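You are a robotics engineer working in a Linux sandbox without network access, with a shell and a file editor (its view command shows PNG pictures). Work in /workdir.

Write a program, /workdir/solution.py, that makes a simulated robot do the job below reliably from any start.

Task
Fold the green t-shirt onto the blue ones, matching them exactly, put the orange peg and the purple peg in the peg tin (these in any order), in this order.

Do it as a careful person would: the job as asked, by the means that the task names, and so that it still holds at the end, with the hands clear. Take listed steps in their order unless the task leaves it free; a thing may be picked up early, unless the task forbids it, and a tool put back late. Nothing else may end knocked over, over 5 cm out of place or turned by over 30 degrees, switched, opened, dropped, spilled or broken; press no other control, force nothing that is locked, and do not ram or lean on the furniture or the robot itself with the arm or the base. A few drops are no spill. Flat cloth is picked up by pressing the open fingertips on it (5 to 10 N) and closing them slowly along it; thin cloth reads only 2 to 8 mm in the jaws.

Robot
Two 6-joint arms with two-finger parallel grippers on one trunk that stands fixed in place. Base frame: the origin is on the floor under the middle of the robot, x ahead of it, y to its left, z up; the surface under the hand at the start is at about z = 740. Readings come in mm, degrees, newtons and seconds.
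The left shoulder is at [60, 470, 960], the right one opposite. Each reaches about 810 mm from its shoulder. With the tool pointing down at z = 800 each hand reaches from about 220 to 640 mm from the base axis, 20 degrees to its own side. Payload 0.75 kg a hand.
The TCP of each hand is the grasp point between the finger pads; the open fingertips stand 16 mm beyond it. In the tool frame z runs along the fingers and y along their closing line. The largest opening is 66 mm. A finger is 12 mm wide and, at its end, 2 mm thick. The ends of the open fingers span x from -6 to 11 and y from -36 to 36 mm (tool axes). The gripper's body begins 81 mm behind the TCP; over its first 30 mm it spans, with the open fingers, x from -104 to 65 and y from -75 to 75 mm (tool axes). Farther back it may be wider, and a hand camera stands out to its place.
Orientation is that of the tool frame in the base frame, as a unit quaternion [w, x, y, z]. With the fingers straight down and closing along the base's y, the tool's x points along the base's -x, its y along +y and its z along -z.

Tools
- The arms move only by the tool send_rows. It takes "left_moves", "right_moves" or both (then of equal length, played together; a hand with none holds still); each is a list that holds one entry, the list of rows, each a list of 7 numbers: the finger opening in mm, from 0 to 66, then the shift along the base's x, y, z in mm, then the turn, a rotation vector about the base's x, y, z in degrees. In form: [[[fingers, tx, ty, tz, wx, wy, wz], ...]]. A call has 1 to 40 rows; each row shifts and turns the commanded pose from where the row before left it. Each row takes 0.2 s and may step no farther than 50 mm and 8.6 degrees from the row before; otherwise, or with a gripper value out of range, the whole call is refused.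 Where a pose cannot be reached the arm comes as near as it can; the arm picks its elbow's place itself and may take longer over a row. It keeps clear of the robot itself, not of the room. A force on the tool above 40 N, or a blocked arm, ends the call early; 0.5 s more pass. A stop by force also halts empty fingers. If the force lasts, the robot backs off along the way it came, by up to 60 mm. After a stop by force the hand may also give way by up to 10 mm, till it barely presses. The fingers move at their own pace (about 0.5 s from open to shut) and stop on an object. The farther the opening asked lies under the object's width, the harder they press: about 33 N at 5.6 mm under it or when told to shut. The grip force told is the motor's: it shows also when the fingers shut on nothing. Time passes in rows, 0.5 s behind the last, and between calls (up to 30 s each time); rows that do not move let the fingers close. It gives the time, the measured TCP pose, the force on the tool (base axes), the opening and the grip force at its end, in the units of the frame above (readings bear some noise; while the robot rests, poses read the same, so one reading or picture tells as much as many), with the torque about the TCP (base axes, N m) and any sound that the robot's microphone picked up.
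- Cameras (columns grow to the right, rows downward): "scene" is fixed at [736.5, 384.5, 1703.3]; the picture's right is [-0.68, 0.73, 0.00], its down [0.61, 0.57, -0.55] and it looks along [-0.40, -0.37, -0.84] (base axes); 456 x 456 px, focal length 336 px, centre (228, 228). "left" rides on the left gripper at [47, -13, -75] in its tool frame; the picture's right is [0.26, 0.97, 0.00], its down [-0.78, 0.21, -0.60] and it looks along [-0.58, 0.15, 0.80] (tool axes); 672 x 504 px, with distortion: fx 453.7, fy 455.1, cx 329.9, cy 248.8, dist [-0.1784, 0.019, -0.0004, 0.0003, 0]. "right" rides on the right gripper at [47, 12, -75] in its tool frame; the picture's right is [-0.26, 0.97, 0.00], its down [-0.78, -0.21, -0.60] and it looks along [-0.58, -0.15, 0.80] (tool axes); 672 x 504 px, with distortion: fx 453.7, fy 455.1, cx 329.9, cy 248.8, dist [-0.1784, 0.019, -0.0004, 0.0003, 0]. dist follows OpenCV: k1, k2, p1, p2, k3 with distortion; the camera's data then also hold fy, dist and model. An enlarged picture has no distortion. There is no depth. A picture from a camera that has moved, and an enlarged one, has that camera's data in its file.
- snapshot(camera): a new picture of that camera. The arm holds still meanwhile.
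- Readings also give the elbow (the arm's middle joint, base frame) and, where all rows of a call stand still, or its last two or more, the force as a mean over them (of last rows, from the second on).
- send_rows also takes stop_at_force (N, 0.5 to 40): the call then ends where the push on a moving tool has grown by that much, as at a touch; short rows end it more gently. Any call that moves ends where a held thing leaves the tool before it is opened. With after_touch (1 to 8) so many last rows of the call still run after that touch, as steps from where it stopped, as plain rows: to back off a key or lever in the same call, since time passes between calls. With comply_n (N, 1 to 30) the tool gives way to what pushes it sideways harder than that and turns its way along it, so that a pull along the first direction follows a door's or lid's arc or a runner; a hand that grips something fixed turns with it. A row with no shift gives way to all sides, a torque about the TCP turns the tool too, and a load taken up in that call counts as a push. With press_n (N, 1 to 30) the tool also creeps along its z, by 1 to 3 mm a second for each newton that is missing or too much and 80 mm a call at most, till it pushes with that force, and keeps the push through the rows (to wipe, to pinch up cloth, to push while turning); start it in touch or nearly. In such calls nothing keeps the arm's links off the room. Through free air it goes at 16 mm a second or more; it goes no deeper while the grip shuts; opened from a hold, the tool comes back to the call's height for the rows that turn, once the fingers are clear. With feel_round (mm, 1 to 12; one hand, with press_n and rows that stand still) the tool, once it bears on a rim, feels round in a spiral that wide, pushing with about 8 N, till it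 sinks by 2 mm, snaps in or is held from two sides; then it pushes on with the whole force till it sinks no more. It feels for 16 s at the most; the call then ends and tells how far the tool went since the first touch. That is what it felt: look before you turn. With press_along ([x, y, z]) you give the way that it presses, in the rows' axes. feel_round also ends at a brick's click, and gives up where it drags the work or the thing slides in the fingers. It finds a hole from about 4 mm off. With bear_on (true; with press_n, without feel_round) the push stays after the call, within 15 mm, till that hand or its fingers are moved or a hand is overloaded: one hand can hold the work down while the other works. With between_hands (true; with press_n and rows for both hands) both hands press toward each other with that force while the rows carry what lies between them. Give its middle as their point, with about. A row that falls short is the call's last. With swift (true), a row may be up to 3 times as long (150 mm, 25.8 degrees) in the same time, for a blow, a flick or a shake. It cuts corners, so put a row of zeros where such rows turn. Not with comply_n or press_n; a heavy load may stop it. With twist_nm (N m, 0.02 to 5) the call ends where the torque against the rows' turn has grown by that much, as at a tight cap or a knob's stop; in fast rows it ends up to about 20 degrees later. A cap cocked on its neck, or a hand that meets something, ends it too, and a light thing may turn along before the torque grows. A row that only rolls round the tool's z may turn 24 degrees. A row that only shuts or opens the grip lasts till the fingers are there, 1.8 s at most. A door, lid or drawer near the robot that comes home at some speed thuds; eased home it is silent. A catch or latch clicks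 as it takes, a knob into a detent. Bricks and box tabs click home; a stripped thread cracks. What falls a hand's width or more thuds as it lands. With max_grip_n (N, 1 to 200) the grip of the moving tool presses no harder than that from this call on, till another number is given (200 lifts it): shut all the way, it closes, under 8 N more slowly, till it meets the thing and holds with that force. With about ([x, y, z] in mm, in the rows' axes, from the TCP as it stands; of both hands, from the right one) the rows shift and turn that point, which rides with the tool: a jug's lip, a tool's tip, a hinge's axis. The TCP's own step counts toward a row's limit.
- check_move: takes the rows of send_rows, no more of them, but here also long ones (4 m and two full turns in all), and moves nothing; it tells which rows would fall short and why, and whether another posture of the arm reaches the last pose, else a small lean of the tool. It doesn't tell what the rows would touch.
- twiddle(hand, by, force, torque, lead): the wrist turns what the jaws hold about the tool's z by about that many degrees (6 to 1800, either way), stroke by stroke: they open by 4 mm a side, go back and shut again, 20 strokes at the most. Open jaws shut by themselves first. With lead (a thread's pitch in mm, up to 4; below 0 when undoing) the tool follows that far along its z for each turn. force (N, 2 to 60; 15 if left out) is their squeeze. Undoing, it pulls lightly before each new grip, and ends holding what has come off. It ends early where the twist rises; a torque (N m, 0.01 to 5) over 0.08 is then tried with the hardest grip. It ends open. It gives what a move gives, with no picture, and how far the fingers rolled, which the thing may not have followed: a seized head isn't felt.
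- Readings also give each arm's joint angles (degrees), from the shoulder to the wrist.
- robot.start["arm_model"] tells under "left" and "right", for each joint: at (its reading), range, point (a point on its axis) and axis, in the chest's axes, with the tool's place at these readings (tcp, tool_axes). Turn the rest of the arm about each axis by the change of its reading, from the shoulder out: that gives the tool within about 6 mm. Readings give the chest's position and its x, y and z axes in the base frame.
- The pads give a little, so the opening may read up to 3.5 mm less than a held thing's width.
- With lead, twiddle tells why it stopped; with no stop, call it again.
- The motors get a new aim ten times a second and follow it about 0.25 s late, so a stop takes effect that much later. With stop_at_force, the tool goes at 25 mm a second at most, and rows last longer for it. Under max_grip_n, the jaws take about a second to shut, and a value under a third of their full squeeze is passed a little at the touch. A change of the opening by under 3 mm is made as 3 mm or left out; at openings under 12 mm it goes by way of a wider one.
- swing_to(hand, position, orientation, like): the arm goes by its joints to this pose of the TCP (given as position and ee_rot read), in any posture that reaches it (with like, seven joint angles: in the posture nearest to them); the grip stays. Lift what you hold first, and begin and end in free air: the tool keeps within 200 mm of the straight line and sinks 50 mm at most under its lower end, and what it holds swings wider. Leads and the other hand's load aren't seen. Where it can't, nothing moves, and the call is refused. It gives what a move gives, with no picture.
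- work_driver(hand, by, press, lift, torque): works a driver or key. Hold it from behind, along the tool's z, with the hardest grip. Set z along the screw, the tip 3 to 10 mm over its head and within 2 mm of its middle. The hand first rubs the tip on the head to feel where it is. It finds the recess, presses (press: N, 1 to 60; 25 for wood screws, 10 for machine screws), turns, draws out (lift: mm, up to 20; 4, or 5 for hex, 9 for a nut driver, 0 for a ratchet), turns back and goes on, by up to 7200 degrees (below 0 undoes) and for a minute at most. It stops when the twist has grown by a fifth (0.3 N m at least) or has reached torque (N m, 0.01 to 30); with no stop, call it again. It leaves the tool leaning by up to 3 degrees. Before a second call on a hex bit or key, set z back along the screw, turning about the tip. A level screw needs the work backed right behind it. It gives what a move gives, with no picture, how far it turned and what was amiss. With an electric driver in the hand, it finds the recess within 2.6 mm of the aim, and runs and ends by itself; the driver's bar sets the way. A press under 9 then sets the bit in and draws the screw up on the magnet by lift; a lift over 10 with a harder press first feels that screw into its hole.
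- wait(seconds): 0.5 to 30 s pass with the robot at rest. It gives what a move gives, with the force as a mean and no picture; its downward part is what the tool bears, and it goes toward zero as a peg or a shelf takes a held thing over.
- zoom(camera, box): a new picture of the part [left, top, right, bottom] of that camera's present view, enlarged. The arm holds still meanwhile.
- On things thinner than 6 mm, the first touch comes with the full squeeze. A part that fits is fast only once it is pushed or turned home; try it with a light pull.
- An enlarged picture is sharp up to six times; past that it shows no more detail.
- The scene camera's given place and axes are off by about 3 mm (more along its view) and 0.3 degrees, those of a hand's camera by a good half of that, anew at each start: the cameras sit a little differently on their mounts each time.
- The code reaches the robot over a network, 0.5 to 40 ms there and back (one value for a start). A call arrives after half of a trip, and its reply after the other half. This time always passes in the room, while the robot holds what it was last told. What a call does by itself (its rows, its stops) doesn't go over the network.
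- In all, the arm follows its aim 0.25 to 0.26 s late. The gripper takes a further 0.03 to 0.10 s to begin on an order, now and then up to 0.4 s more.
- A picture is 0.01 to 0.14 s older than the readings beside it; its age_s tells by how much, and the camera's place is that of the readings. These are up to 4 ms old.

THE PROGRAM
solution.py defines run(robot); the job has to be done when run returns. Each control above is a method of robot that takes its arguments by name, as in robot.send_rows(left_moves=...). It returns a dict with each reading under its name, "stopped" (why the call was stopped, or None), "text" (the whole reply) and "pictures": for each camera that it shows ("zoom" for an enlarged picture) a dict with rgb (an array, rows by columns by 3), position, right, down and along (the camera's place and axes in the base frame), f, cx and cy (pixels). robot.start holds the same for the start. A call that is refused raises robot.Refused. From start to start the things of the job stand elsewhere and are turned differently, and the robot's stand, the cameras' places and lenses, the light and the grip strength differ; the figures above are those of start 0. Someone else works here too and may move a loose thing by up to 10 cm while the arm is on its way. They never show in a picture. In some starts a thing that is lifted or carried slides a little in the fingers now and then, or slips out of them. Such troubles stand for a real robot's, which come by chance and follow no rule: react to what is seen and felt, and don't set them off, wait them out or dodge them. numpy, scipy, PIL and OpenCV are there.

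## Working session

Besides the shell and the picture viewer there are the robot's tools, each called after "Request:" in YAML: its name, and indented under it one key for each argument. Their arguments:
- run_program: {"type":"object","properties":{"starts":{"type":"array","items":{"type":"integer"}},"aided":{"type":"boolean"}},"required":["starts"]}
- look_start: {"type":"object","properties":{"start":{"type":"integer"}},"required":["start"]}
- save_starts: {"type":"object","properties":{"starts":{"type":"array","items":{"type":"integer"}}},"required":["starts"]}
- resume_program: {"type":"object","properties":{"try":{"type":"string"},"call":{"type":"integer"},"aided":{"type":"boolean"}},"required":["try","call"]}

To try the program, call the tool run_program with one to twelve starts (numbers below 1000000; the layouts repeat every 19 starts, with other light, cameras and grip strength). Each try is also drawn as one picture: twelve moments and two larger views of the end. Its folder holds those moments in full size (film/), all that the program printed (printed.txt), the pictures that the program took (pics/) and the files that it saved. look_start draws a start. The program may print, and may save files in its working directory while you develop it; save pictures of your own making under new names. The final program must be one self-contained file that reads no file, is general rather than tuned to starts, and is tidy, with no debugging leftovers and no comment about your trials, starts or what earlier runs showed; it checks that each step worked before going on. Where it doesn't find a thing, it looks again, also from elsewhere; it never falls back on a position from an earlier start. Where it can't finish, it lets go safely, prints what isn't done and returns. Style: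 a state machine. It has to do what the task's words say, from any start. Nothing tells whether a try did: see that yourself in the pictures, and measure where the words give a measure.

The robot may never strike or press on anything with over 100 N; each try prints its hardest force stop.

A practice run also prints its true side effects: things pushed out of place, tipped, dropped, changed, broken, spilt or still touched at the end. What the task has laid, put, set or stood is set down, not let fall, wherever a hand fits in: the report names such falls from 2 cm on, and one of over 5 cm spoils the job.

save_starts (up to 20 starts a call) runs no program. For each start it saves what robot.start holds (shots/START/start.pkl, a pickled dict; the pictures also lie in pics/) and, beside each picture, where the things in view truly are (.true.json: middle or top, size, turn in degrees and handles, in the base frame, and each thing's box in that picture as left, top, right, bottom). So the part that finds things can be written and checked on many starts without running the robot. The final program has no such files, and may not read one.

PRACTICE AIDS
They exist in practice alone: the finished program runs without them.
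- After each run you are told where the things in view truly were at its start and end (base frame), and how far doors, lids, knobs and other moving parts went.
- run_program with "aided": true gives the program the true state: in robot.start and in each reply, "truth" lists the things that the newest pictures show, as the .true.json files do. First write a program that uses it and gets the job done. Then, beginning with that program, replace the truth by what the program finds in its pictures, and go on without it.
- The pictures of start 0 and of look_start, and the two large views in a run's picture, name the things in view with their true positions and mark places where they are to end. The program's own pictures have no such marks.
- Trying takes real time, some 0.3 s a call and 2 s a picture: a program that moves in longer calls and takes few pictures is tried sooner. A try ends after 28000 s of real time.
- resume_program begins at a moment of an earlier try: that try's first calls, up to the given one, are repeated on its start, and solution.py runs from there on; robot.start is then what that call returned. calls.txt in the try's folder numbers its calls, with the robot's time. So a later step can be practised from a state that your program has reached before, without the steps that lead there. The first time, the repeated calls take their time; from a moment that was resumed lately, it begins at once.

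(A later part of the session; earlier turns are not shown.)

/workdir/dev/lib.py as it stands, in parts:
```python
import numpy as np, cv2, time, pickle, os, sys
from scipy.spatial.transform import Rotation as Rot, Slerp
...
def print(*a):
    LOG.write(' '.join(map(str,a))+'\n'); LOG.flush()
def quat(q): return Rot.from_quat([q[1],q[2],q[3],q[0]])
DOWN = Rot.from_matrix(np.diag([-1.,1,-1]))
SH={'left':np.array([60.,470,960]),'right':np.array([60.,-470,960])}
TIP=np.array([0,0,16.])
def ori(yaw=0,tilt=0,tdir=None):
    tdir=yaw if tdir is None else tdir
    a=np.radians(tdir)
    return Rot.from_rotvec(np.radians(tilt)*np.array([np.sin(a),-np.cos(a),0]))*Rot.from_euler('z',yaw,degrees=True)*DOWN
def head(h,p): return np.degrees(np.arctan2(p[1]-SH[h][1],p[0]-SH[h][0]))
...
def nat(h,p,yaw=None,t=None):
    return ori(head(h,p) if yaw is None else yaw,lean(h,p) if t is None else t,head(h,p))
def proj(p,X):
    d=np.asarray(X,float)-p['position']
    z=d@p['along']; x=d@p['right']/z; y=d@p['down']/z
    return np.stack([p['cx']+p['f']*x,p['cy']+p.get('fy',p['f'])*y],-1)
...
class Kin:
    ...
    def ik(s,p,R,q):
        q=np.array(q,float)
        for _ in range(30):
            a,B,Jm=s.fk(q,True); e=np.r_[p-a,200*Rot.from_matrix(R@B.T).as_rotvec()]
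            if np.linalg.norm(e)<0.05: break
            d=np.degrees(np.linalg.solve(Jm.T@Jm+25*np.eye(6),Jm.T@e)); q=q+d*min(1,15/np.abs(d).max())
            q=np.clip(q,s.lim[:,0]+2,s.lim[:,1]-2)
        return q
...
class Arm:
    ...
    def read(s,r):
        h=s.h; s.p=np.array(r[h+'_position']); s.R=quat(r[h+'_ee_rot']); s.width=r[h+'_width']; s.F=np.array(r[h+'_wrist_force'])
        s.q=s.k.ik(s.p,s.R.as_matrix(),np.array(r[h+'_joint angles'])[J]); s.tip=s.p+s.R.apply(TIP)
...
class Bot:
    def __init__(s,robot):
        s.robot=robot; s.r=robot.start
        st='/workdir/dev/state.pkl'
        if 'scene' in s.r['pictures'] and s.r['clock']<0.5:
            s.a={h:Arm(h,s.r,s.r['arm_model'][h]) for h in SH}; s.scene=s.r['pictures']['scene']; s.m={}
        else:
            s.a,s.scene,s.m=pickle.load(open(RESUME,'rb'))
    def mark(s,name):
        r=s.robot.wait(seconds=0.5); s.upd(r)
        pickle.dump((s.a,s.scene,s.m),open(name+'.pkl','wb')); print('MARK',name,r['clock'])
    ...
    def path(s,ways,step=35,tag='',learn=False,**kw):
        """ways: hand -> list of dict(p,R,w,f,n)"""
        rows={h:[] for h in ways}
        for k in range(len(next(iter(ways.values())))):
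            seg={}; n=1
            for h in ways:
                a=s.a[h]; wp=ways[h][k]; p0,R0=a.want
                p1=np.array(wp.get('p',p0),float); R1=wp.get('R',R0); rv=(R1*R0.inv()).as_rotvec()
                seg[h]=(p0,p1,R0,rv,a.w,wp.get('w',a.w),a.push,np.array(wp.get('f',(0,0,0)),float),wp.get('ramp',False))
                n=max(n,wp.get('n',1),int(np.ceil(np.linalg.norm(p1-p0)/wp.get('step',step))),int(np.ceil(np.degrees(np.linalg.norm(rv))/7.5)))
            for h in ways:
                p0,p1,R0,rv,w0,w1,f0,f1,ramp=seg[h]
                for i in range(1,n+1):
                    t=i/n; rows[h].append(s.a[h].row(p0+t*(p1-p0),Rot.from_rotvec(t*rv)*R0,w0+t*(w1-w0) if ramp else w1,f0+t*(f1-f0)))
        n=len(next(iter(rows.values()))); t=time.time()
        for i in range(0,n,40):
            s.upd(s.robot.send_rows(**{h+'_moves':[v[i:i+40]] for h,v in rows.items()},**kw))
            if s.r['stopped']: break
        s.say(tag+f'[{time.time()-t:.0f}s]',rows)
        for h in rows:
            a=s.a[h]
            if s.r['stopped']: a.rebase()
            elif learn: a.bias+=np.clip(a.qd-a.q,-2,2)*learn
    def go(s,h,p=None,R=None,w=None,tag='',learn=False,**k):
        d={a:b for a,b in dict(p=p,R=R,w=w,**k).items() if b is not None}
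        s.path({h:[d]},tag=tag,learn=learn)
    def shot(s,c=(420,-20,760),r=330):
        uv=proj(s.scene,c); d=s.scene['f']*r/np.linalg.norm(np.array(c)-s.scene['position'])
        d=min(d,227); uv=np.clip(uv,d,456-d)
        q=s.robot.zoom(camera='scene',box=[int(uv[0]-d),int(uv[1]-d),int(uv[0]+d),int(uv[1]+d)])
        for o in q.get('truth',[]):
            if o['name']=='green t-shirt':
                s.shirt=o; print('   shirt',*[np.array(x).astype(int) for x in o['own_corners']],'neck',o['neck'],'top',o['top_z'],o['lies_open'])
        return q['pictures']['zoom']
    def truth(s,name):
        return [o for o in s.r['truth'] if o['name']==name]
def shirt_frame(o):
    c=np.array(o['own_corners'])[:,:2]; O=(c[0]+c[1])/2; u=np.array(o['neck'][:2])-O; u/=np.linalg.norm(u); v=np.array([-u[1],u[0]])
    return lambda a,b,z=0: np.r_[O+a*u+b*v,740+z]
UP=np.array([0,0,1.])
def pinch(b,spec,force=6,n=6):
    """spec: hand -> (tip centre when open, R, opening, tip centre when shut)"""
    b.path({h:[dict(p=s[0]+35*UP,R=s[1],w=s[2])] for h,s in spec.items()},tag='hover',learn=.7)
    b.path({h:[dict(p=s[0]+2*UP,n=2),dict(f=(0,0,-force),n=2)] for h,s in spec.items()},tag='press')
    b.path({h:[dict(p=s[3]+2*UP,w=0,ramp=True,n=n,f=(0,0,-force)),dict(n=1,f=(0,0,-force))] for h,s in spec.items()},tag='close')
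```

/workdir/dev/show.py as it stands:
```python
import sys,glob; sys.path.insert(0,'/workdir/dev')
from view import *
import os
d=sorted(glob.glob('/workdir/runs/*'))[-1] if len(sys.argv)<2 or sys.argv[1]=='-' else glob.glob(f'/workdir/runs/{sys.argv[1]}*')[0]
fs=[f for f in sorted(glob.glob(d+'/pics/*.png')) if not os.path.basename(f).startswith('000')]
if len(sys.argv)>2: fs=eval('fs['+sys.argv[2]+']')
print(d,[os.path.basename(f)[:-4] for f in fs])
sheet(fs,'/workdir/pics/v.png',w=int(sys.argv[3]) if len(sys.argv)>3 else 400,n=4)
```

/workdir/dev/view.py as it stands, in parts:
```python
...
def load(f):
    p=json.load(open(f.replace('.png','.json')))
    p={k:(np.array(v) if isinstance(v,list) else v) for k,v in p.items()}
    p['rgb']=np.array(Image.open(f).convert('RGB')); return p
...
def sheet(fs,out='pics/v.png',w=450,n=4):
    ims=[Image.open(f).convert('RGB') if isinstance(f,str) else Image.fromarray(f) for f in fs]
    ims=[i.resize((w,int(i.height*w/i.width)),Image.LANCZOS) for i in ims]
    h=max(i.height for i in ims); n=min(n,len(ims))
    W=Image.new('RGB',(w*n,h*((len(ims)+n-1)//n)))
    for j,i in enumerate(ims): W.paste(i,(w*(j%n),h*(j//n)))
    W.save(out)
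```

Request:
run_program:
  starts: [7]
  aided: true

```text
start 7: the program crashed; ended at 39 s after 26 calls; force stops 0; side effects: none; picture: runs/007_start7/film.png
truly, at the start (base frame, mm): green t-shirt middle [435.0, -7.0, 742.0], its own corners (two of the hem, then the upper outer ends) [[203.0, -172.0, 742.0], [205.0, 161.0, 742.0], [551.0, 244.0, 743.0], [549.0, -260.0, 743.0]], the middle of its top edge [638.0, -8.0, 742.0], 100% lying open; orange peg middle [250.0, 306.0, 748.0], turned -179.0 degrees; wash tin top [619.0, -385.0, 744.0], turned -119.0 degrees; purple peg middle [396.0, 241.0, 748.0], turned -29.0 degrees; folded blue t-shirt middle [299.0, -388.0, 771.0], turned -86.0 degrees; folded blue t-shirt middle [300.0, -382.0, 750.0], turned -89.0 degrees
truly, at the end (base frame, mm): green t-shirt middle [447.0, -30.0, 746.0], its own corners (two of the hem, then the upper outer ends) [[205.0, -148.0, 742.0], [293.0, 164.0, 743.0], [526.0, -39.0, 771.0], [551.0, -252.0, 742.0]], the middle of its top edge [639.0, 0.0, 742.0], 78% lying open; orange peg middle [250.0, 306.0, 748.0], turned -179.0 degrees; wash tin top [619.0, -385.0, 744.0], turned -119.0 degrees; purple peg middle [396.0, 241.0, 748.0], turned -29.0 degrees; folded blue t-shirt middle [299.0, -388.0, 771.0], turned -86.0 degrees; folded blue t-shirt middle [300.0, -382.0, 750.0], turned -89.0 degrees; peg tin middle [619.0, -385.0, 762.0], turned -119.0 degrees
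Traceback (most recent call last):
  File "solution.py", line 158, in run
    b.mark('sides')
    ~~~~~~^^^^^^^^^
  File "solution.py", line 81, in mark
    pickle.dump((s.a,s.scene,s.m),open(name+'.pkl','wb')); print('MARK',name,r['clock'])
    ~~~~~~~~~~~^^^^^^^^^^^^^^^^^^^^^^^^^^^^^^^^^^^^^^^^^^
_pickle.PicklingError: Can't pickle <class '<run_path>.Arm'>: import of module '<run_path>' failed
```

```bash
cd /workdir; python3 dev/show.py; cat $(ls -d runs/* | tail -1)/log.txt
```

```text
/workdir/runs/007_start7 ['007_zoom', '010_zoom', '012_zoom', '016_zoom', '022_zoom', '025_zoom', '027_zoom', '031_zoom']
1.8 [2s] l tip=[347.5 204.3 898.7] e=[-2.5  4.3 -1.3] er=1.3 F=[ 3.9 -3.5  0. ] w=66.0 
1.8 [2s] r tip=[ 346.2 -201.2  899.6] e=[-3.8 -1.2 -0.4] er=1.2 F=[ 3.3  3.8 -0.3] w=66.0 
4.6 [2s] l tip=[540.7 221.7 857.8] e=[ 0.4 -2.9 -2.2] er=0.6 F=[-5.9  2.6  1. ] w=66.0 
4.6 [2s] r tip=[248.  146.5 852.1] e=[-0.   0.2 -7.9] er=0.4 F=[ -1.7 -10.   -0.4] w=66.0 
5.8 hover[1s] l tip=[535.7 225.6 768.3] e=[-4.7  1.  -6.7] er=0.3 F=[ 0.8 -0.1  1.8] w=29.9 
5.8 hover[1s] r tip=[245.7 141.4 782.3] e=[-2.3 -4.9  7.3] er=0.7 F=[0.9 1.6 1.1] w=29.9 
6.7 press[4s] l tip=[537.  226.4 742.3] e=[-3.3  1.8  0.3] er=0.5 F=[-7.3  2.8  7.5] w=29.9 
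6.7 press[4s] r tip=[245.7 143.5 755.9] e=[-2.3 -2.8 13.9] er=0.6 F=[-2.9 -9.3  5.6] w=29.9 
10.2 close[30s] l tip=[539.6 225.5 741.9] e=[-0.8  0.9 -0.1] er=0.4 F=[ 0.7 -1.2 11.2] w=1.5 
10.2 close[30s] r tip=[246.3 145.5 756.2] e=[-1.7 -0.8 14.2] er=0.4 F=[-0.5 -7.   7.1] w=0.0 
   shirt [ 208 -167  742] [207 166 742] [552 234 741] [ 551 -252  742] neck [639.0, 1.0, 742.0] top 755.0 1.0
12.7 up[23s] l tip=[557.1  77.2 870. ] e=[17.5 -9.8 24.9] er=3.6 F=[ 9.6 -6.6  0.1] w=1.5 
12.7 up[23s] r tip=[261.3 125.9 870.6] e=[13.6 37.1 85.4] er=7.9 F=[-2.  -6.4  1. ] w=0.0 
   shirt [ 205 -149  742] [250 182 745] [549 102 864] [ 551 -252  742] neck [639.0, 0.0, 742.0] top 875.0 0.9
15.1 over[15s] l tip=[555.9 -54.1 789.5] e=[ 17.1 -12.1  33.1] er=5.0 F=[-5.4  4.8  1.5] w=1.4 
15.1 over[15s] r tip=[257.4  66.4 806.1] e=[10.  27.  54.8] er=4.8 F=[ 3.3  9.1 -1.9] w=0.0 
   shirt [ 205 -148  742] [293 164 743] [556 -36 791] [ 551 -252  742] neck [639.0, 0.0, 742.0] top 800.0 0.78
17.4 let go[13s] l tip=[526.6 -24.9 850.1] e=[ 15.3 -12.   23.6] er=3.9 F=[ 6.3 -7.1 -1.2] w=25.3 
17.4 let go[13s] r tip=[246.2  31.8 887.2] e=[12.6 29.9 65.9] er=5.0 F=[ 1.8  5.2 -2. ] w=25.0 
20.2 [5s] l tip=[350.4 287.8 941.4] e=[ 20.4 -12.2  41.4] er=4.9 F=[ 3.6 -2.  -0.3] w=25.3 
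20.2 [5s] r tip=[ 345.1 -268.5  978.9] e=[15.1 31.5 78.9] er=6.1 F=[4.1 2.8 0.7] w=25.0 
   shirt [ 205 -148  742] [293 164 743] [526 -39 771] [ 551 -252  742] neck [639.0, 0.0, 742.0] top 780.0 0.78
23.6 [3s] r tip=[ 553.2 -224.5  907.9] e=[15.5 14.9 47.9] er=4.9 F=[-7.4 -4.3 -1. ] w=25.0 
23.6 [3s] l tip=[ 254.2 -168.6  869.9] e=[  6.3 -10.8   9.9] er=3.0 F=[-4.   8.9 -0.3] w=25.3 
24.7 hover[1s] r tip=[ 538.9 -238.3  807.4] e=[ 1.2  1.2 32.4] er=3.6 F=[0.3 0.3 2.5] w=29.9 
24.7 hover[1s] l tip=[ 247.9 -159.3  782.6] e=[-0.1 -1.5  7.6] er=2.5 F=[-0.2 -2.1  1.9] w=30.4 
25.7 press[1s] r tip=[ 536.4 -239.3  767.5] e=[-1.3  0.1 25.5] er=2.8 F=[0.9 0.6 1.2] w=29.9 
25.7 press[1s] l tip=[ 246.9 -156.   757.1] e=[-1.1  1.7 15.1] er=1.5 F=[ 0.3 -0.2  1. ] w=30.4 
28.7 close[4s] r tip=[ 534.3 -240.8  762.8] e=[-3.3 -1.4 20.8] er=2.2 F=[-1.1  1.1  1. ] w=0.0 
28.7 close[4s] l tip=[ 246.1 -155.1  754.9] e=[-1.8  2.6 12.9] er=1.2 F=[-0.8  3.9  1.7] w=0.0 
   shirt [ 205 -148  742] [293 164 743] [526 -39 771] [ 551 -252  742] neck [639.0, 0.0, 742.0] top 780.0 0.78
31.1 up[3s] r tip=[581.4 -82.9 915. ] e=[42.9 19.1 69.9] er=8.6 F=[-0.7 -0.6  1.1] w=0.0 
31.1 up[3s] l tip=[ 263.5 -138.1  862.9] e=[ 15.2 -37.8  77.8] er=8.1 F=[-0.7  5.  -1.4] w=0.0 
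   shirt [ 205 -148  742] [293 164 743] [526 -39 771] [ 551 -252  742] neck [639.0, 0.0, 742.0] top 780.0 0.78
33.3 over[2s] r tip=[580.1  36.2 809.7] e=[40.9  9.1 53.2] er=7.9 F=[2.  1.2 2.2] w=0.0 
33.3 over[2s] l tip=[262.7 -79.5 815.3] e=[ 14.1 -28.6  64.1] er=6.0 F=[ 3.  -9.8 -1.8] w=0.0 
   shirt [ 205 -148  742] [293 164 743] [526 -39 771] [ 551 -252  742] neck [639.0, 0.0, 742.0] top 780.0 0.78
35.1 let go[1s] r tip=[554.7  13.2 871.1] e=[44.2 14.  44.7] er=7.0 F=[ 6.4  6.5 -1.1] w=25.0 
35.1 let go[1s] l tip=[250.4 -43.5 891.4] e=[ 15.6 -30.1  70.2] er=6.6 F=[ 2.4 -8.4 -0.2] w=25.0 
37.8 [2s] l tip=[352.5 266.5 985.4] e=[ 22.5 -33.5  85.4] er=7.2 F=[ 4.5 -2.7 -0.4] w=25.0 
37.8 [2s] r tip=[ 365.2 -266.9  980.4] e=[35.2 33.1 80.4] er=8.4 F=[ 4.7  3.4 -0.2] w=25.0 
   shirt [ 205 -148  742] [293 164 743] [526 -39 771] [ 551 -252  742] neck [639.0, 0.0, 742.0] top 780.0 0.78
```

View /workdir/pics/v.png

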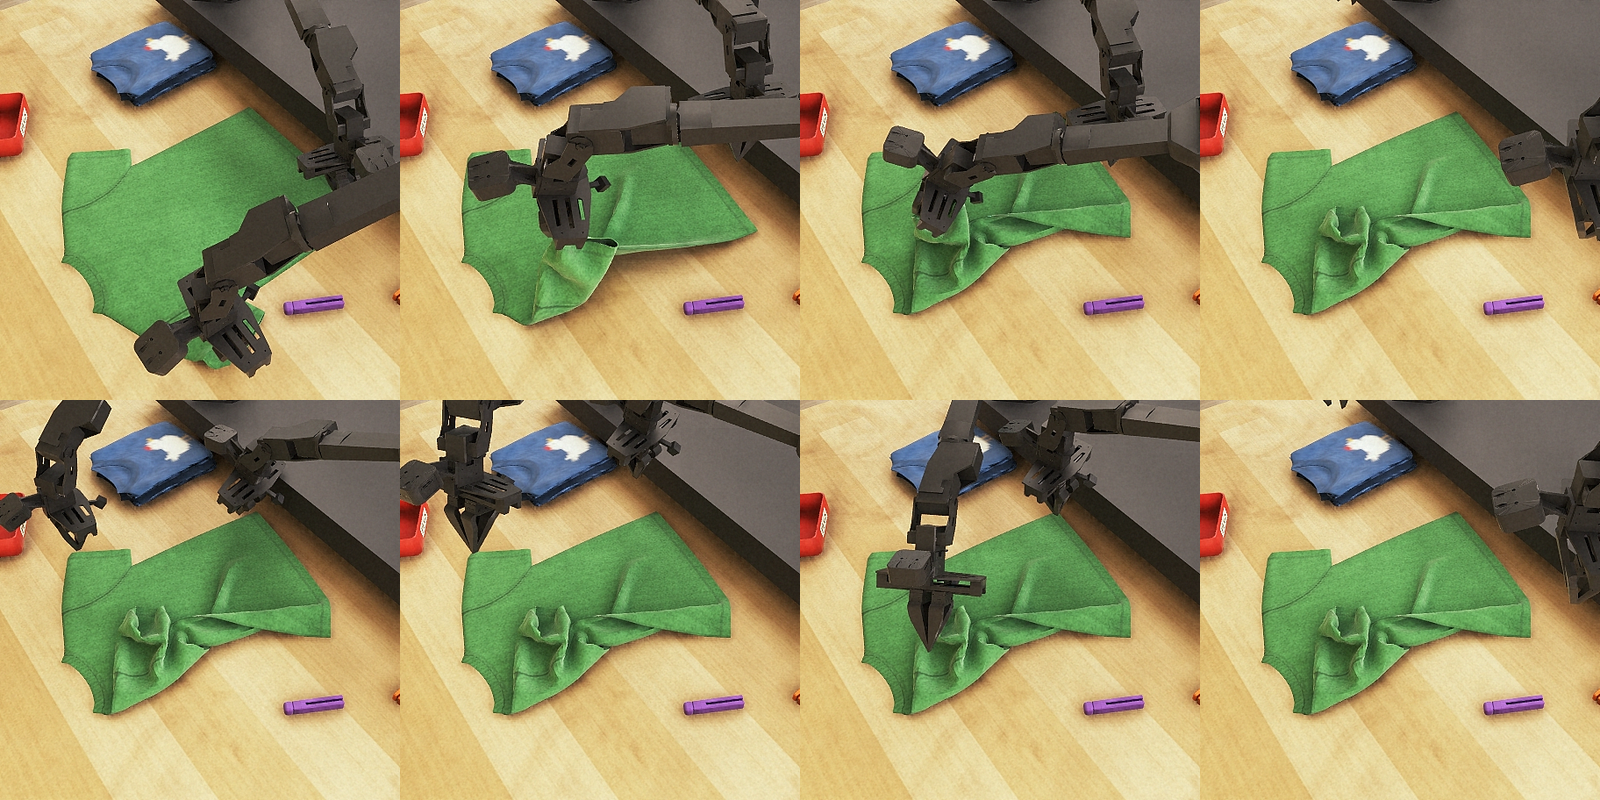

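```bash
cd /workdir && cat > dev/e.py <<'EOF'
def run(robot):
    h='left'
    def S(rows,tag='',**kw):
        r=robot.send_rows(left_moves=[[[0,*map(float,x),0,0,0] for x in rows]],**kw)
        print('  ',tag,r['clock'],r['left_position'],r['left_wrist_force'],r['stopped'],[l for l in r['text'].split('\n') if not l.startswith(('left','right','chest','clock'))])
    b=Bot(robot)
    P=np.array([560,480,800.])
    b.go(h,P+[0,0,60],ori(0),0); b.go(h,P)
    def ref(): S([(0,0,40),(0,0,-40)],'ref')
    ref()
    for d in (15,30,60):
        print('same call',d); S([(0,0,-30)]*2+[(0,0,-d/2)]*2+[(0,0,0)]*3+[(0,0,d/2)]*2+[(0,0,30)]*2); ref()
        print('separate',d); S([(0,0,-30)]*2+[(0,0,-d/2)]*2); S([(0,0,0)]*2); S([(0,0,d/2)]*2+[(0,0,30)]*2); ref()
        b=Bot.__new__(Bot); r=robot.wait(seconds=.5); S([(0,0,np.clip(816-r['left_position'][2],-45,45))]); ref()
    print('press_n'); S([(0,0,-27)]*2); S([(0,0,0)]*5,press_n=6,press_along=[0,0,-1]); S([(0,0,0)]*2); S([(0,0,30)]*2); ref()
    print('press_n x2'); S([(0,0,-27)]*2); S([(0,0,0)]*5,press_n=6,press_along=[0,0,-1]); S([(0,0,0)]*5,press_n=6,press_along=[0,0,-1]); S([(0,0,30)]*2); ref()
    print('stop'); S([(0,0,-20)]*2); S([(0,0,-10)]*5,stop_at_force=4); S([(0,0,0)]*2); S([(0,0,30)]*2); ref()
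    print('unreachable'); S([(40,0,0)]*4); S([(-40,0,0)]*4); ref()
EOF
cat dev/lib.py dev/e.py > solution.py
```

```text
(no output)
```

Request:
run_program:
  starts: [7]
  aided: true

```text
start 7: the program ran to its end; ended at 56 s after 48 calls; force stops 6, the hardest at 51 N; side effects: none; picture: runs/008_start7/film.png
truly, at the start (base frame, mm): green t-shirt middle [435.0, -7.0, 742.0], its own corners (two of the hem, then the upper outer ends) [[203.0, -172.0, 742.0], [205.0, 161.0, 742.0], [551.0, 244.0, 743.0], [549.0, -260.0, 743.0]], the middle of its top edge [638.0, -8.0, 742.0], 100% lying open; orange peg middle [250.0, 306.0, 748.0], turned -179.0 degrees; wash tin top [619.0, -385.0, 744.0], turned -119.0 degrees; purple peg middle [396.0, 241.0, 748.0], turned -29.0 degrees; folded blue t-shirt middle [299.0, -388.0, 771.0], turned -86.0 degrees; folded blue t-shirt middle [300.0, -382.0, 750.0], turned -89.0 degrees
truly, at the end (base frame, mm): green t-shirt middle [435.0, -7.0, 742.0], its own corners (two of the hem, then the upper outer ends) [[203.0, -172.0, 742.0], [205.0, 161.0, 742.0], [551.0, 244.0, 743.0], [549.0, -260.0, 743.0]], the middle of its top edge [638.0, -8.0, 742.0], 100% lying open; orange peg middle [250.0, 306.0, 748.0], turned -179.0 degrees; wash tin top [619.0, -385.0, 744.0], turned -119.0 degrees; purple peg middle [396.0, 241.0, 748.0], turned -29.0 degrees; folded blue t-shirt middle [299.0, -388.0, 771.0], turned -86.0 degrees; folded blue t-shirt middle [300.0, -382.0, 750.0], turned -89.0 degrees
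```

```bash
cd /workdir; cat $(ls -d runs/* | tail -1)/log.txt
```

```text
3.0 [2s] l tip=[556.8 480.1 858. ] e=[-3.2  0.1 -2. ] er=1.0 F=[-6.   0.2  0.5] w=0.0 
3.9 [1s] l tip=[550.8 481.2 796.1] e=[-9.2  1.2 -3.9] er=1.4 F=[ 0.8 -0.3  1.6] w=0.0 
   ref 4.9 [552.5, 481.6, 809.2] [-1.3, 0.4, 2.4] None []
same call 15
    6.9 [553.3, 482.5, 756.0] [-1.2, -0.9, 5.7] stopped in row 6 (left hand): the force on the tool passed its limit at 48 N (the readings are from after the stop); the commanded pose is now the measured one ['stops so far: 1, the hardest at 48 N', 'stopped in row 6 (left hand): the force on the tool passed its limit at 48 N (the readings are from after the stop); the commanded pose is now the measured one']
   ref 7.9 [554.4, 482.2, 768.0] [1.2, 0.9, 2.1] None ['stops so far: 1, the hardest at 48 N']
separate 15
    9.3 [555.2, 482.2, 756.1] [-2.5, -0.3, 5.3] stopped in row 3 (left hand): the force on the tool passed its limit at 49 N (the readings are from after the stop); the commanded pose is now the measured one ['stops so far: 2, the hardest at 49 N', 'stopped in row 3 (left hand): the force on the tool passed its limit at 49 N (the readings are from after the stop); the commanded pose is now the measured one']
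    10.2 [555.1, 482.2, 756.2] [5.8, 0.6, 3.3] None ['stops so far: 2, the hardest at 49 N']
    11.6 [549.5, 482.0, 815.0] [0.2, -0.4, -2.3] None ['stops so far: 2, the hardest at 49 N']
   ref 12.5 [556.7, 482.2, 839.3] [1.8, 0.5, 1.3] None ['stops so far: 2, the hardest at 49 N']
    14.3 [557.2, 482.5, 821.9] [0.5, 1.4, 1.1] None ['stops so far: 2, the hardest at 49 N']
   ref 15.2 [558.8, 482.5, 821.2] [0.7, 0.4, 1.6] None ['stops so far: 2, the hardest at 49 N']
same call 30
    17.2 [557.9, 482.9, 756.2] [-1.8, 0.0, 5.5] stopped in row 6 (left hand): the force on the tool passed its limit at 45 N (the readings are from after the stop); the commanded pose is now the measured one ['stops so far: 3, the hardest at 49 N', 'stopped in row 6 (left hand): the force on the tool passed its limit at 45 N (the readings are from after the stop); the commanded pose is now the measured one']
   ref 18.1 [561.0, 483.1, 769.0] [-0.6, 0.4, 0.9] None ['stops so far: 3, the hardest at 49 N']
separate 30
    19.8 [561.8, 483.2, 756.5] [0.0, -0.4, 5.5] stopped in row 3 (left hand): the force on the tool passed its limit at 51 N (the readings are from after the stop); the commanded pose is now the measured one ['stops so far: 4, the hardest at 51 N', 'stopped in row 3 (left hand): the force on the tool passed its limit at 51 N (the readings are from after the stop); the commanded pose is now the measured one']
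    20.7 [561.6, 483.2, 756.7] [7.5, -0.7, 0.7] None ['stops so far: 4, the hardest at 51 N']
    22.1 [558.3, 483.1, 834.7] [-1.0, 0.0, -0.9] None ['stops so far: 4, the hardest at 51 N']
   ref 23.0 [564.2, 482.8, 855.5] [1.7, 0.5, 0.9] None ['stops so far: 4, the hardest at 51 N']
    24.8 [565.8, 482.7, 822.0] [-0.1, 0.4, 2.1] None ['stops so far: 4, the hardest at 51 N']
   ref 25.7 [565.0, 482.7, 821.3] [1.2, 0.7, 1.7] None ['stops so far: 4, the hardest at 51 N']
same call 60
    27.7 [565.5, 482.9, 756.6] [3.0, -0.4, 6.0] stopped in row 5 (left hand): the force on the tool passed its limit at 49 N (the readings are from after the stop); the commanded pose is now the measured one ['stops so far: 5, the hardest at 51 N', 'stopped in row 5 (left hand): the force on the tool passed its limit at 49 N (the readings are from after the stop); the commanded pose is now the measured one']
   ref 28.6 [568.2, 483.4, 772.1] [1.1, 0.3, 1.4] None ['stops so far: 5, the hardest at 51 N']
separate 60
    30.2 [569.2, 483.3, 757.1] [-1.4, -0.1, 4.6] stopped in row 3 (left hand): the force on the tool passed its limit at 51 N (the readings are from after the stop); the commanded pose is now the measured one ['stops so far: 6, the hardest at 51 N', 'stopped in row 3 (left hand): the force on the tool passed its limit at 51 N (the readings are from after the stop); the commanded pose is now the measured one']
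    31.1 [569.1, 483.3, 757.2] [5.6, 0.4, 2.8] None ['stops so far: 6, the hardest at 51 N']
    32.5 [566.5, 483.5, 863.8] [0.2, 0.5, -2.2] None ['stops so far: 6, the hardest at 51 N']
   ref 33.4 [570.4, 483.5, 881.9] [3.2, 0.8, 0.5] None ['stops so far: 6, the hardest at 51 N']
    35.2 [571.5, 483.5, 844.1] [0.3, -0.4, 1.0] None ['stops so far: 6, the hardest at 51 N']
   ref 36.1 [571.1, 483.6, 841.4] [1.2, -0.6, 1.4] None ['stops so far: 6, the hardest at 51 N']
press_n
    37.0 [572.8, 483.6, 789.0] [1.0, 0.3, 2.0] None ['stops so far: 6, the hardest at 51 N']
    38.6 [572.0, 483.5, 772.2] [0.4, -0.5, 1.7] None ['stops so far: 6, the hardest at 51 N']
    39.5 [571.8, 483.4, 771.9] [-0.4, 0.6, 2.4] None ['stops so far: 6, the hardest at 51 N']
    40.5 [563.6, 483.5, 806.5] [-0.1, 0.0, -2.1] None ['stops so far: 6, the hardest at 51 N']
   ref 41.4 [573.3, 483.5, 831.0] [-0.1, -0.3, 1.9] None ['stops so far: 6, the hardest at 51 N']
press_n x2
    42.4 [572.4, 483.4, 779.1] [1.0, 0.9, 1.8] None ['stops so far: 6, the hardest at 51 N']
    43.9 [572.2, 483.4, 762.6] [-0.2, 0.0, 1.7] None ['stops so far: 6, the hardest at 51 N']
    45.4 [572.0, 483.5, 756.8] [-6.8, 0.2, 14.5] None ['stops so far: 6, the hardest at 51 N']
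    46.4 [563.0, 482.2, 785.5] [1.1, -0.7, -2.2] None ['stops so far: 6, the hardest at 51 N']
   ref 47.3 [571.3, 482.6, 810.8] [1.9, -0.8, 2.4] None ['stops so far: 6, the hardest at 51 N']
stop
    48.3 [572.0, 482.4, 771.3] [1.5, 0.0, 0.8] None ['stops so far: 6, the hardest at 51 N']
    49.8 [570.9, 482.6, 757.0] [1.7, -0.6, 5.2] stopped in row 3 (left hand): the force on the tool changed by as much as was asked; the commanded pose now lies on the row's line, as far along as the tool got ['stops so far: 6, the hardest at 51 N', "stopped in row 3 (left hand): the force on the tool changed by as much as was asked; the commanded pose now lies on the row's line, as far along as the tool got"]
    50.7 [569.3, 482.7, 757.3] [0.0, -0.2, 0.6] None ['stops so far: 6, the hardest at 51 N']
    51.6 [562.9, 481.8, 799.1] [0.0, 0.6, -2.6] None ['stops so far: 6, the hardest at 51 N']
   ref 52.6 [572.0, 482.0, 825.1] [1.4, 0.4, 1.1] None ['stops so far: 6, the hardest at 51 N']
unreachable
    53.9 [683.5, 482.0, 818.7] [-6.8, 0.0, -0.1] None ['stops so far: 6, the hardest at 51 N']
    55.5 [522.3, 480.9, 809.0] [5.3, -0.7, -1.2] None ['stops so far: 6, the hardest at 51 N']
   ref 56.4 [526.3, 481.0, 829.4] [0.1, 0.3, 1.9] None ['stops so far: 6, the hardest at 51 N']
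```

```bash
cd /workdir && cat > dev/e.py <<'EOF'
def run(robot):
    h='left'; L=[None]
    def S(rows,tag='',w=0,**kw):
        r=robot.send_rows(left_moves=[[[w,*map(float,x),0,0,0] for x in rows]],**kw); L[0]=r
        print('  ',tag,r['clock'],r['left_position'],r['left_wrist_force'],r['stopped'] or '')
    b=Bot(robot)
    P=np.array([560,480,800.])
    b.go(h,P+[0,0,60],ori(0),0); b.go(h,P)
    def ref(): S([(0,0,40),(0,0,-40)],'ref')
    def home():
        S([(0,0,40),(0,0,-40)]); S([(0,0,40),(0,0,-40+np.clip(776-L[0]['left_position'][2],-9,70))]) if L[0]['left_position'][2]<785 else S([(0,0,(776-L[0]['left_position'][2])/4)]*4); ref()
    ref(); home()
    for d in (30,60):
        n=(20+d)//10
        print('same call',d); S([(0,0,-5)]*4+[(0,0,-10)]*(n-2)+[(0,0,0)]*3+[(0,0,10)]*n); ref(); home()
        print('separate',d); S([(0,0,-5)]*4+[(0,0,-10)]*(n-2)); S([(0,0,0)]*2); S([(0,0,0)]*2); S([(0,0,10)]*n); ref(); home()
        print('separate, closing',d); S([(0,0,-5)]*4+[(0,0,-10)]*(n-2),w=30); S([(0,0,0)]*2,w=15); S([(0,0,0)]*2); S([(0,0,10)]*n); ref(); home()
EOF
cat dev/lib.py dev/e.py > solution.py
```

```text
(no output)
```

Request:
run_program:
  starts: [7]
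  aided: true

```text
start 7: the program ran to its end; ended at 63 s after 48 calls; force stops 6, the hardest at 61 N; side effects: none; picture: runs/009_start7/film.png
truly, at the start (base frame, mm): green t-shirt middle [435.0, -7.0, 742.0], its own corners (two of the hem, then the upper outer ends) [[203.0, -172.0, 742.0], [205.0, 161.0, 742.0], [551.0, 244.0, 743.0], [549.0, -260.0, 743.0]], the middle of its top edge [638.0, -8.0, 742.0], 100% lying open; orange peg middle [250.0, 306.0, 748.0], turned -179.0 degrees; wash tin top [619.0, -385.0, 744.0], turned -119.0 degrees; purple peg middle [396.0, 241.0, 748.0], turned -29.0 degrees; folded blue t-shirt middle [299.0, -388.0, 771.0], turned -86.0 degrees; folded blue t-shirt middle [300.0, -382.0, 750.0], turned -89.0 degrees
truly, at the end (base frame, mm): green t-shirt middle [435.0, -7.0, 742.0], its own corners (two of the hem, then the upper outer ends) [[203.0, -172.0, 742.0], [205.0, 161.0, 742.0], [551.0, 244.0, 743.0], [549.0, -260.0, 743.0]], the middle of its top edge [638.0, -8.0, 742.0], 100% lying open; orange peg middle [250.0, 306.0, 748.0], turned -179.0 degrees; wash tin top [619.0, -385.0, 744.0], turned -119.0 degrees; purple peg middle [396.0, 241.0, 748.0], turned -29.0 degrees; folded blue t-shirt middle [299.0, -388.0, 771.0], turned -86.0 degrees; folded blue t-shirt middle [300.0, -382.0, 750.0], turned -89.0 degrees
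```

```bash
cd /workdir; cat $(ls -d runs/* | tail -1)/log.txt
```

```text
3.0 [3s] l tip=[556.4 480.4 858.1] e=[-3.6  0.4 -1.9] er=1.0 F=[-6.1  0.2  0.4] w=0.0 
3.9 [1s] l tip=[550.9 481.  796.6] e=[-9.1  1.  -3.4] er=1.4 F=[ 0.9 -0.3  1.7] w=0.0 
   ref 4.8 [553.8, 481.4, 810.8] [0.8, 1.0, 1.3] 
    5.8 [550.7, 481.3, 807.0] [1.9, 1.0, 0.8] 
    7.1 [551.7, 481.5, 777.1] [-0.2, 0.1, 0.6] 
   ref 8.1 [551.5, 481.1, 776.7] [-0.5, 0.0, 1.1] 
same call 30
    10.6 [552.8, 481.3, 755.9] [-0.3, 0.7, 6.3] stopped in row 9 (left hand): the force on the tool passed its limit at 54 N (the readings are from after the stop); the commanded pose is now the measured one
   ref 11.5 [556.2, 481.6, 767.2] [1.4, 0.1, 1.7] 
    12.5 [555.6, 480.9, 768.9] [0.8, 0.3, 1.1] 
    13.4 [553.1, 480.7, 773.4] [2.5, 0.2, 1.1] 
   ref 14.3 [553.0, 480.7, 774.6] [-2.6, -0.6, 2.0] 
separate 30
    16.7 [553.9, 480.9, 756.3] [-3.4, -0.3, 4.6] stopped in row 7 (left hand): the force on the tool passed its limit at 50 N (the readings are from after the stop); the commanded pose is now the measured one
    17.6 [553.8, 480.8, 756.3] [5.4, 0.5, 3.6] 
    18.6 [553.8, 480.8, 756.3] [4.5, 0.2, 2.5] 
    20.1 [547.2, 480.5, 792.0] [0.1, 0.4, -2.6] 
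   ref 21.1 [557.0, 480.8, 816.9] [0.5, 0.2, 1.7] 
    22.0 [556.2, 480.6, 816.3] [1.8, -0.4, 1.2] 
    23.4 [557.1, 480.2, 775.6] [1.3, -0.3, 1.8] 
   ref 24.3 [556.5, 480.3, 776.9] [0.9, -0.1, 1.8] 
separate, closing 30
    26.8 [556.9, 480.6, 756.5] [-0.8, 0.3, 5.8] stopped in row 7 (left hand): the force on the tool passed its limit at 51 N (the readings are from after the stop); the commanded pose is now the measured one
    27.9 [556.3, 482.6, 756.5] [3.6, -0.3, -0.9] 
    29.1 [556.0, 483.7, 756.4] [5.4, 1.6, 2.8] 
    30.6 [550.9, 481.8, 792.4] [-0.9, 0.8, -2.5] 
   ref 31.6 [560.4, 481.5, 817.7] [-1.5, -0.2, 1.6] 
    32.6 [560.2, 481.4, 818.0] [0.6, -0.6, 1.6] 
    33.9 [559.9, 481.8, 776.6] [2.1, 0.2, 1.8] 
   ref 34.9 [559.3, 481.6, 774.5] [0.7, 0.3, 1.6] 
same call 60
    37.5 [560.2, 481.9, 756.3] [2.7, -0.4, 4.6] stopped in row 8 (left hand): the force on the tool passed its limit at 61 N (the readings are from after the stop); the commanded pose is now the measured one
   ref 38.4 [562.1, 482.3, 769.0] [0.7, 0.0, 1.0] 
    39.3 [560.6, 482.0, 767.0] [-2.6, 0.1, 1.5] 
    40.3 [559.4, 482.2, 770.8] [-2.2, 0.0, 1.2] 
   ref 41.2 [562.8, 482.3, 777.9] [0.8, 0.1, 1.6] 
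separate 60
    43.9 [563.5, 482.1, 756.6] [1.9, -0.4, 5.4] stopped in row 9 (left hand): the force on the tool passed its limit at 48 N (the readings are from after the stop); the commanded pose is now the measured one
    44.8 [563.3, 482.1, 756.8] [6.7, 0.2, 1.3] 
    45.8 [563.2, 482.1, 756.8] [5.6, -0.3, 0.3] 
    47.9 [559.2, 481.9, 824.6] [0.7, -0.6, -3.1] 
   ref 48.8 [566.6, 482.2, 846.8] [2.1, 0.6, 1.5] 
    49.8 [565.2, 480.9, 844.8] [1.3, 0.1, 1.2] 
    51.1 [565.8, 481.1, 780.8] [1.1, 0.1, 2.1] 
   ref 52.1 [564.5, 481.0, 780.8] [0.6, -0.7, 1.5] 
separate, closing 60
    54.5 [565.1, 480.4, 757.1] [-1.7, -0.4, 6.1] stopped in row 9 (left hand): the force on the tool passed its limit at 45 N (the readings are from after the stop); the commanded pose is now the measured one
    55.6 [564.9, 483.0, 757.1] [3.4, 0.8, 1.5] 
    56.8 [564.9, 481.3, 756.8] [2.7, 0.7, 1.1] 
    58.9 [560.1, 480.8, 823.2] [-0.7, -0.5, -3.6] 
   ref 59.9 [566.5, 480.8, 845.6] [2.4, 0.4, 0.9] 
    60.8 [568.2, 481.0, 848.9] [0.6, -0.2, 1.8] 
    62.1 [568.7, 480.5, 776.8] [0.6, 0.6, 1.8] 
   ref 63.1 [566.9, 480.4, 775.3] [-2.6, -0.5, 1.6] 
```

```bash
cd /workdir
python3 - <<'EOF'
s=open('dev/lib.py').read()
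s=s.replace("pickle.load(open(RESUME,'rb'))","pickle.load(open(RESUME,'rb')); s.a={h:Arm.__new__(Arm) for h in SH} if 0 else s.a")
s=s.replace("""            s.a,s.scene,s.m=pickle.load(open(RESUME,'rb')); s.a={h:Arm.__new__(Arm) for h in SH} if 0 else s.a""",
"""            best=None
            for f in glob.glob(f'/workdir/runs/*_start{START}*/mark_*.pkl'):
                d=pickle.load(open(f,'rb')); e=abs(d['clock']-s.r['clock'])+sum(np.abs(d['a'][h]['p']-s.r[h+'_position']).sum() for h in SH)
                if best is None or e<best[0]: best=(e,d,f)
            d=best[1]; print('resumed',best[0],best[2]); s.scene=d['scene']; s.m=d['m']; s.model=d['model']; s.a={}
            for h in SH: s.a[h]=Arm.__new__(Arm); s.a[h].__dict__.update(d['a'][h]); s.a[h].k=Kin(s.model[h])""")
s=s.replace("s.scene=s.r['pictures']['scene']; s.m={}","s.scene=s.r['pictures']['scene']; s.m={}; s.model=s.r['arm_model']")
s=s.replace("pickle.dump((s.a,s.scene,s.m),open(name+'.pkl','wb'))","pickle.dump(dict(a={h:{k:v for k,v in a.__dict__.items() if k!='k'} for h,a in s.a.items()},scene=s.scene,m=s.m,model=s.model,clock=r['clock']),open('mark_'+name+'.pkl','wb'))")
s=s.replace("import numpy as np, cv2,","import glob, re, numpy as np, cv2,")
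s=s.replace("def quat(q)","START=int(re.search(r'start(\\d+)',os.getcwd()).group(1)); VAR=START//19\ndef quat(q)")
s=s.replace("""            elif learn:""","""            elif 'press_n' in kw:
                dz=np.array([0,0,a.tip[2]-a.want[0][2]]); a.cp=a.cp+dz; a.want=(a.want[0]+dz,a.want[1])
                a.qd=a.k.ik(a.want[0]-a.want[1].apply(TIP),a.want[1].as_matrix(),a.qd)
            elif learn:""")
s=s[:s.index('def pinch')]+'''def hd(a): return np.array([np.cos(np.radians(a)),np.sin(np.radians(a)),0])
def pinch(b,spec,force=6,hover=25):
    """spec: hand -> (tip centre when open, R, opening, tip centre when shut)"""
    b.path({h:[dict(p=s[0]+hover*UP,R=s[1],w=s[2],step=25)] for h,s in spec.items()},tag='hover',learn=.7)
    b.path({h:[dict(p=s[0]+6*UP,n=2)] for h,s in spec.items()},tag='near')
    b.path({h:[dict(n=5)] for h,s in spec.items()},tag='press',press_n=force,press_along=[0,0,-1])
    z={h:np.array([0,0,b.a[h].want[0][2]-spec[h][0][2]]) for h in spec}
    b.path({h:[dict(p=s[0]+(s[3]-s[0])*(1-13/s[2])+z[h],w=13,ramp=True,n=3),dict(p=s[3]+z[h],w=0),dict(n=2)] for h,s in spec.items()},tag='close',press_n=force,press_along=[0,0,-1])
def park(b,hs=('left','right')):
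    b.path({h:[dict(p=SH[h]+380*hd(a)+[0,0,20],R=ori(a),step=48)] for h,a in (('left',25),('right',-25)) if h in hs},tag='park',learn=.7)
def topview(b,name,c=(430,-20),r=(260,290),z=746,k=1.0):
    p=b.shot((*c,z),max(r)*1.15)
    xs=np.arange(c[0]+r[0],c[0]-r[0],-1/k); ys=np.arange(c[1]+r[1],c[1]-r[1],-1/k)
    X=np.stack(np.meshgrid(xs,ys,indexing='ij'),-1); X=np.concatenate([X,np.full(X.shape[:2]+(1,),z)],-1)
    uv=(proj(p,X)-0.5).astype(np.float32); im=cv2.remap(p['rgb'],uv[...,0],uv[...,1],cv2.INTER_CUBIC)
    im[(np.abs(xs/50-np.round(xs/50))<0.0101/k),::5]=255; im[::5,(np.abs(ys/50-np.round(ys/50))<0.0101/k)]=255
    Image.fromarray(im).save(f'top_{name}.png')
'''
open('dev/lib.py','w').write(s)
EOF
cat > dev/e.py <<'EOF'
def run(robot):
    b=Bot(robot)
    S=shirt_frame(b.truth('green t-shirt')[0])
    b.path({h:[dict(p=(350,sg*200,900),R=nat(h,(350,sg*200,900)))] for h,sg in (('left',1),('right',-1))},learn=1)
    for sg,own,oth in ((1,'left','right'),):
        if VAR%2==0:
            uh,vh=48,156; A=S(uh,sg*vh); A1=A; yA=lambda p:nat(oth,p)
        else:
            uh,vh=22,150; A=S(uh,sg*vh); A1=A; yA=lambda p:ori(-sg*45,26,sg*135)
        if VAR//2==0:
            us,vs=336,232; B=S(us,sg*(vs+18)); B1=S(us,sg*vs); yaw=0
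        else:
            us,vs=338,226; B1=S(us,sg*vs); B=B1+18*hd(sg*29); yaw=-sg*61
        RA=yA(A); RB=nat(own,B,yaw=yaw)
        b.path({own:[dict(p=B+100*UP,R=RB)],oth:[dict(p=A+100*UP,R=RA)]},learn=.7)
        pinch(b,{own:(B,RB,40,B1),oth:(A,RA,30,A1)})
        robot.snapshot(camera=own)
        W={own:[],oth:[]}
        for ph in np.radians([30,60,90,120,150,175]):
            for h,u,v in ((own,us,vs),(oth,uh,vh)):
                r=v-94.5-5
                p=S(u,sg*(94.5+r*np.cos(ph)),8+0.75*r*np.sin(ph))
                W[h].append(dict(p=p,R=nat(h,p,yaw=yaw+(-sg*20-yaw)*ph/np.pi) if h==own else yA(p),step=25))
        b.path({h:W[h][:3] for h in W},tag='up',learn=.7); b.shot()
        b.path({h:W[h][3:] for h in W},tag='over'); b.shot()
        b.path({h:[dict(w=25,n=2),dict(p=b.a[h].want[0]+70*UP-30*hd(head(h,b.a[h].tip)))] for h in W},tag='let go')
        park(b)
        topview(b,'L')
    b.mark('sides')
EOF
cat dev/lib.py dev/e.py > solution.py
cat > dev/multi.py <<'EOF'
import sys,glob,os,re; sys.path.insert(0,'/workdir/dev')
from view import *
runs=sorted(glob.glob('/workdir/runs/*')); n=sys.argv[1] if sys.argv[1]!='-' else os.path.basename(runs[-1])[:3]
runs=sorted(glob.glob(f'/workdir/runs/{n}_*'),key=lambda d:int(re.search(r'start(\d+)',d).group(1)))
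fs=[]
for d in runs:
    P=[f for f in sorted(glob.glob(d+'/pics/*.png')) if not os.path.basename(f).startswith('000')]; T=sorted(glob.glob(d+'/top_*.png'),key=os.path.getmtime)
    try: f=eval(sys.argv[2])
    except Exception as e: print(d,e); f=[]
    fs.append(f)
m=max(map(len,fs)); fs=[x for f in fs for x in f+[np.zeros((9,10,3),np.uint8)]*(m-len(f))]
print([os.path.basename(d) for d in runs])
sheet(fs,'/workdir/pics/v.png',w=int(sys.argv[3]) if len(sys.argv)>3 else 380,n=int(sys.argv[4]) if len(sys.argv)>4 else m)
EOF
```

```text
(no output)
```

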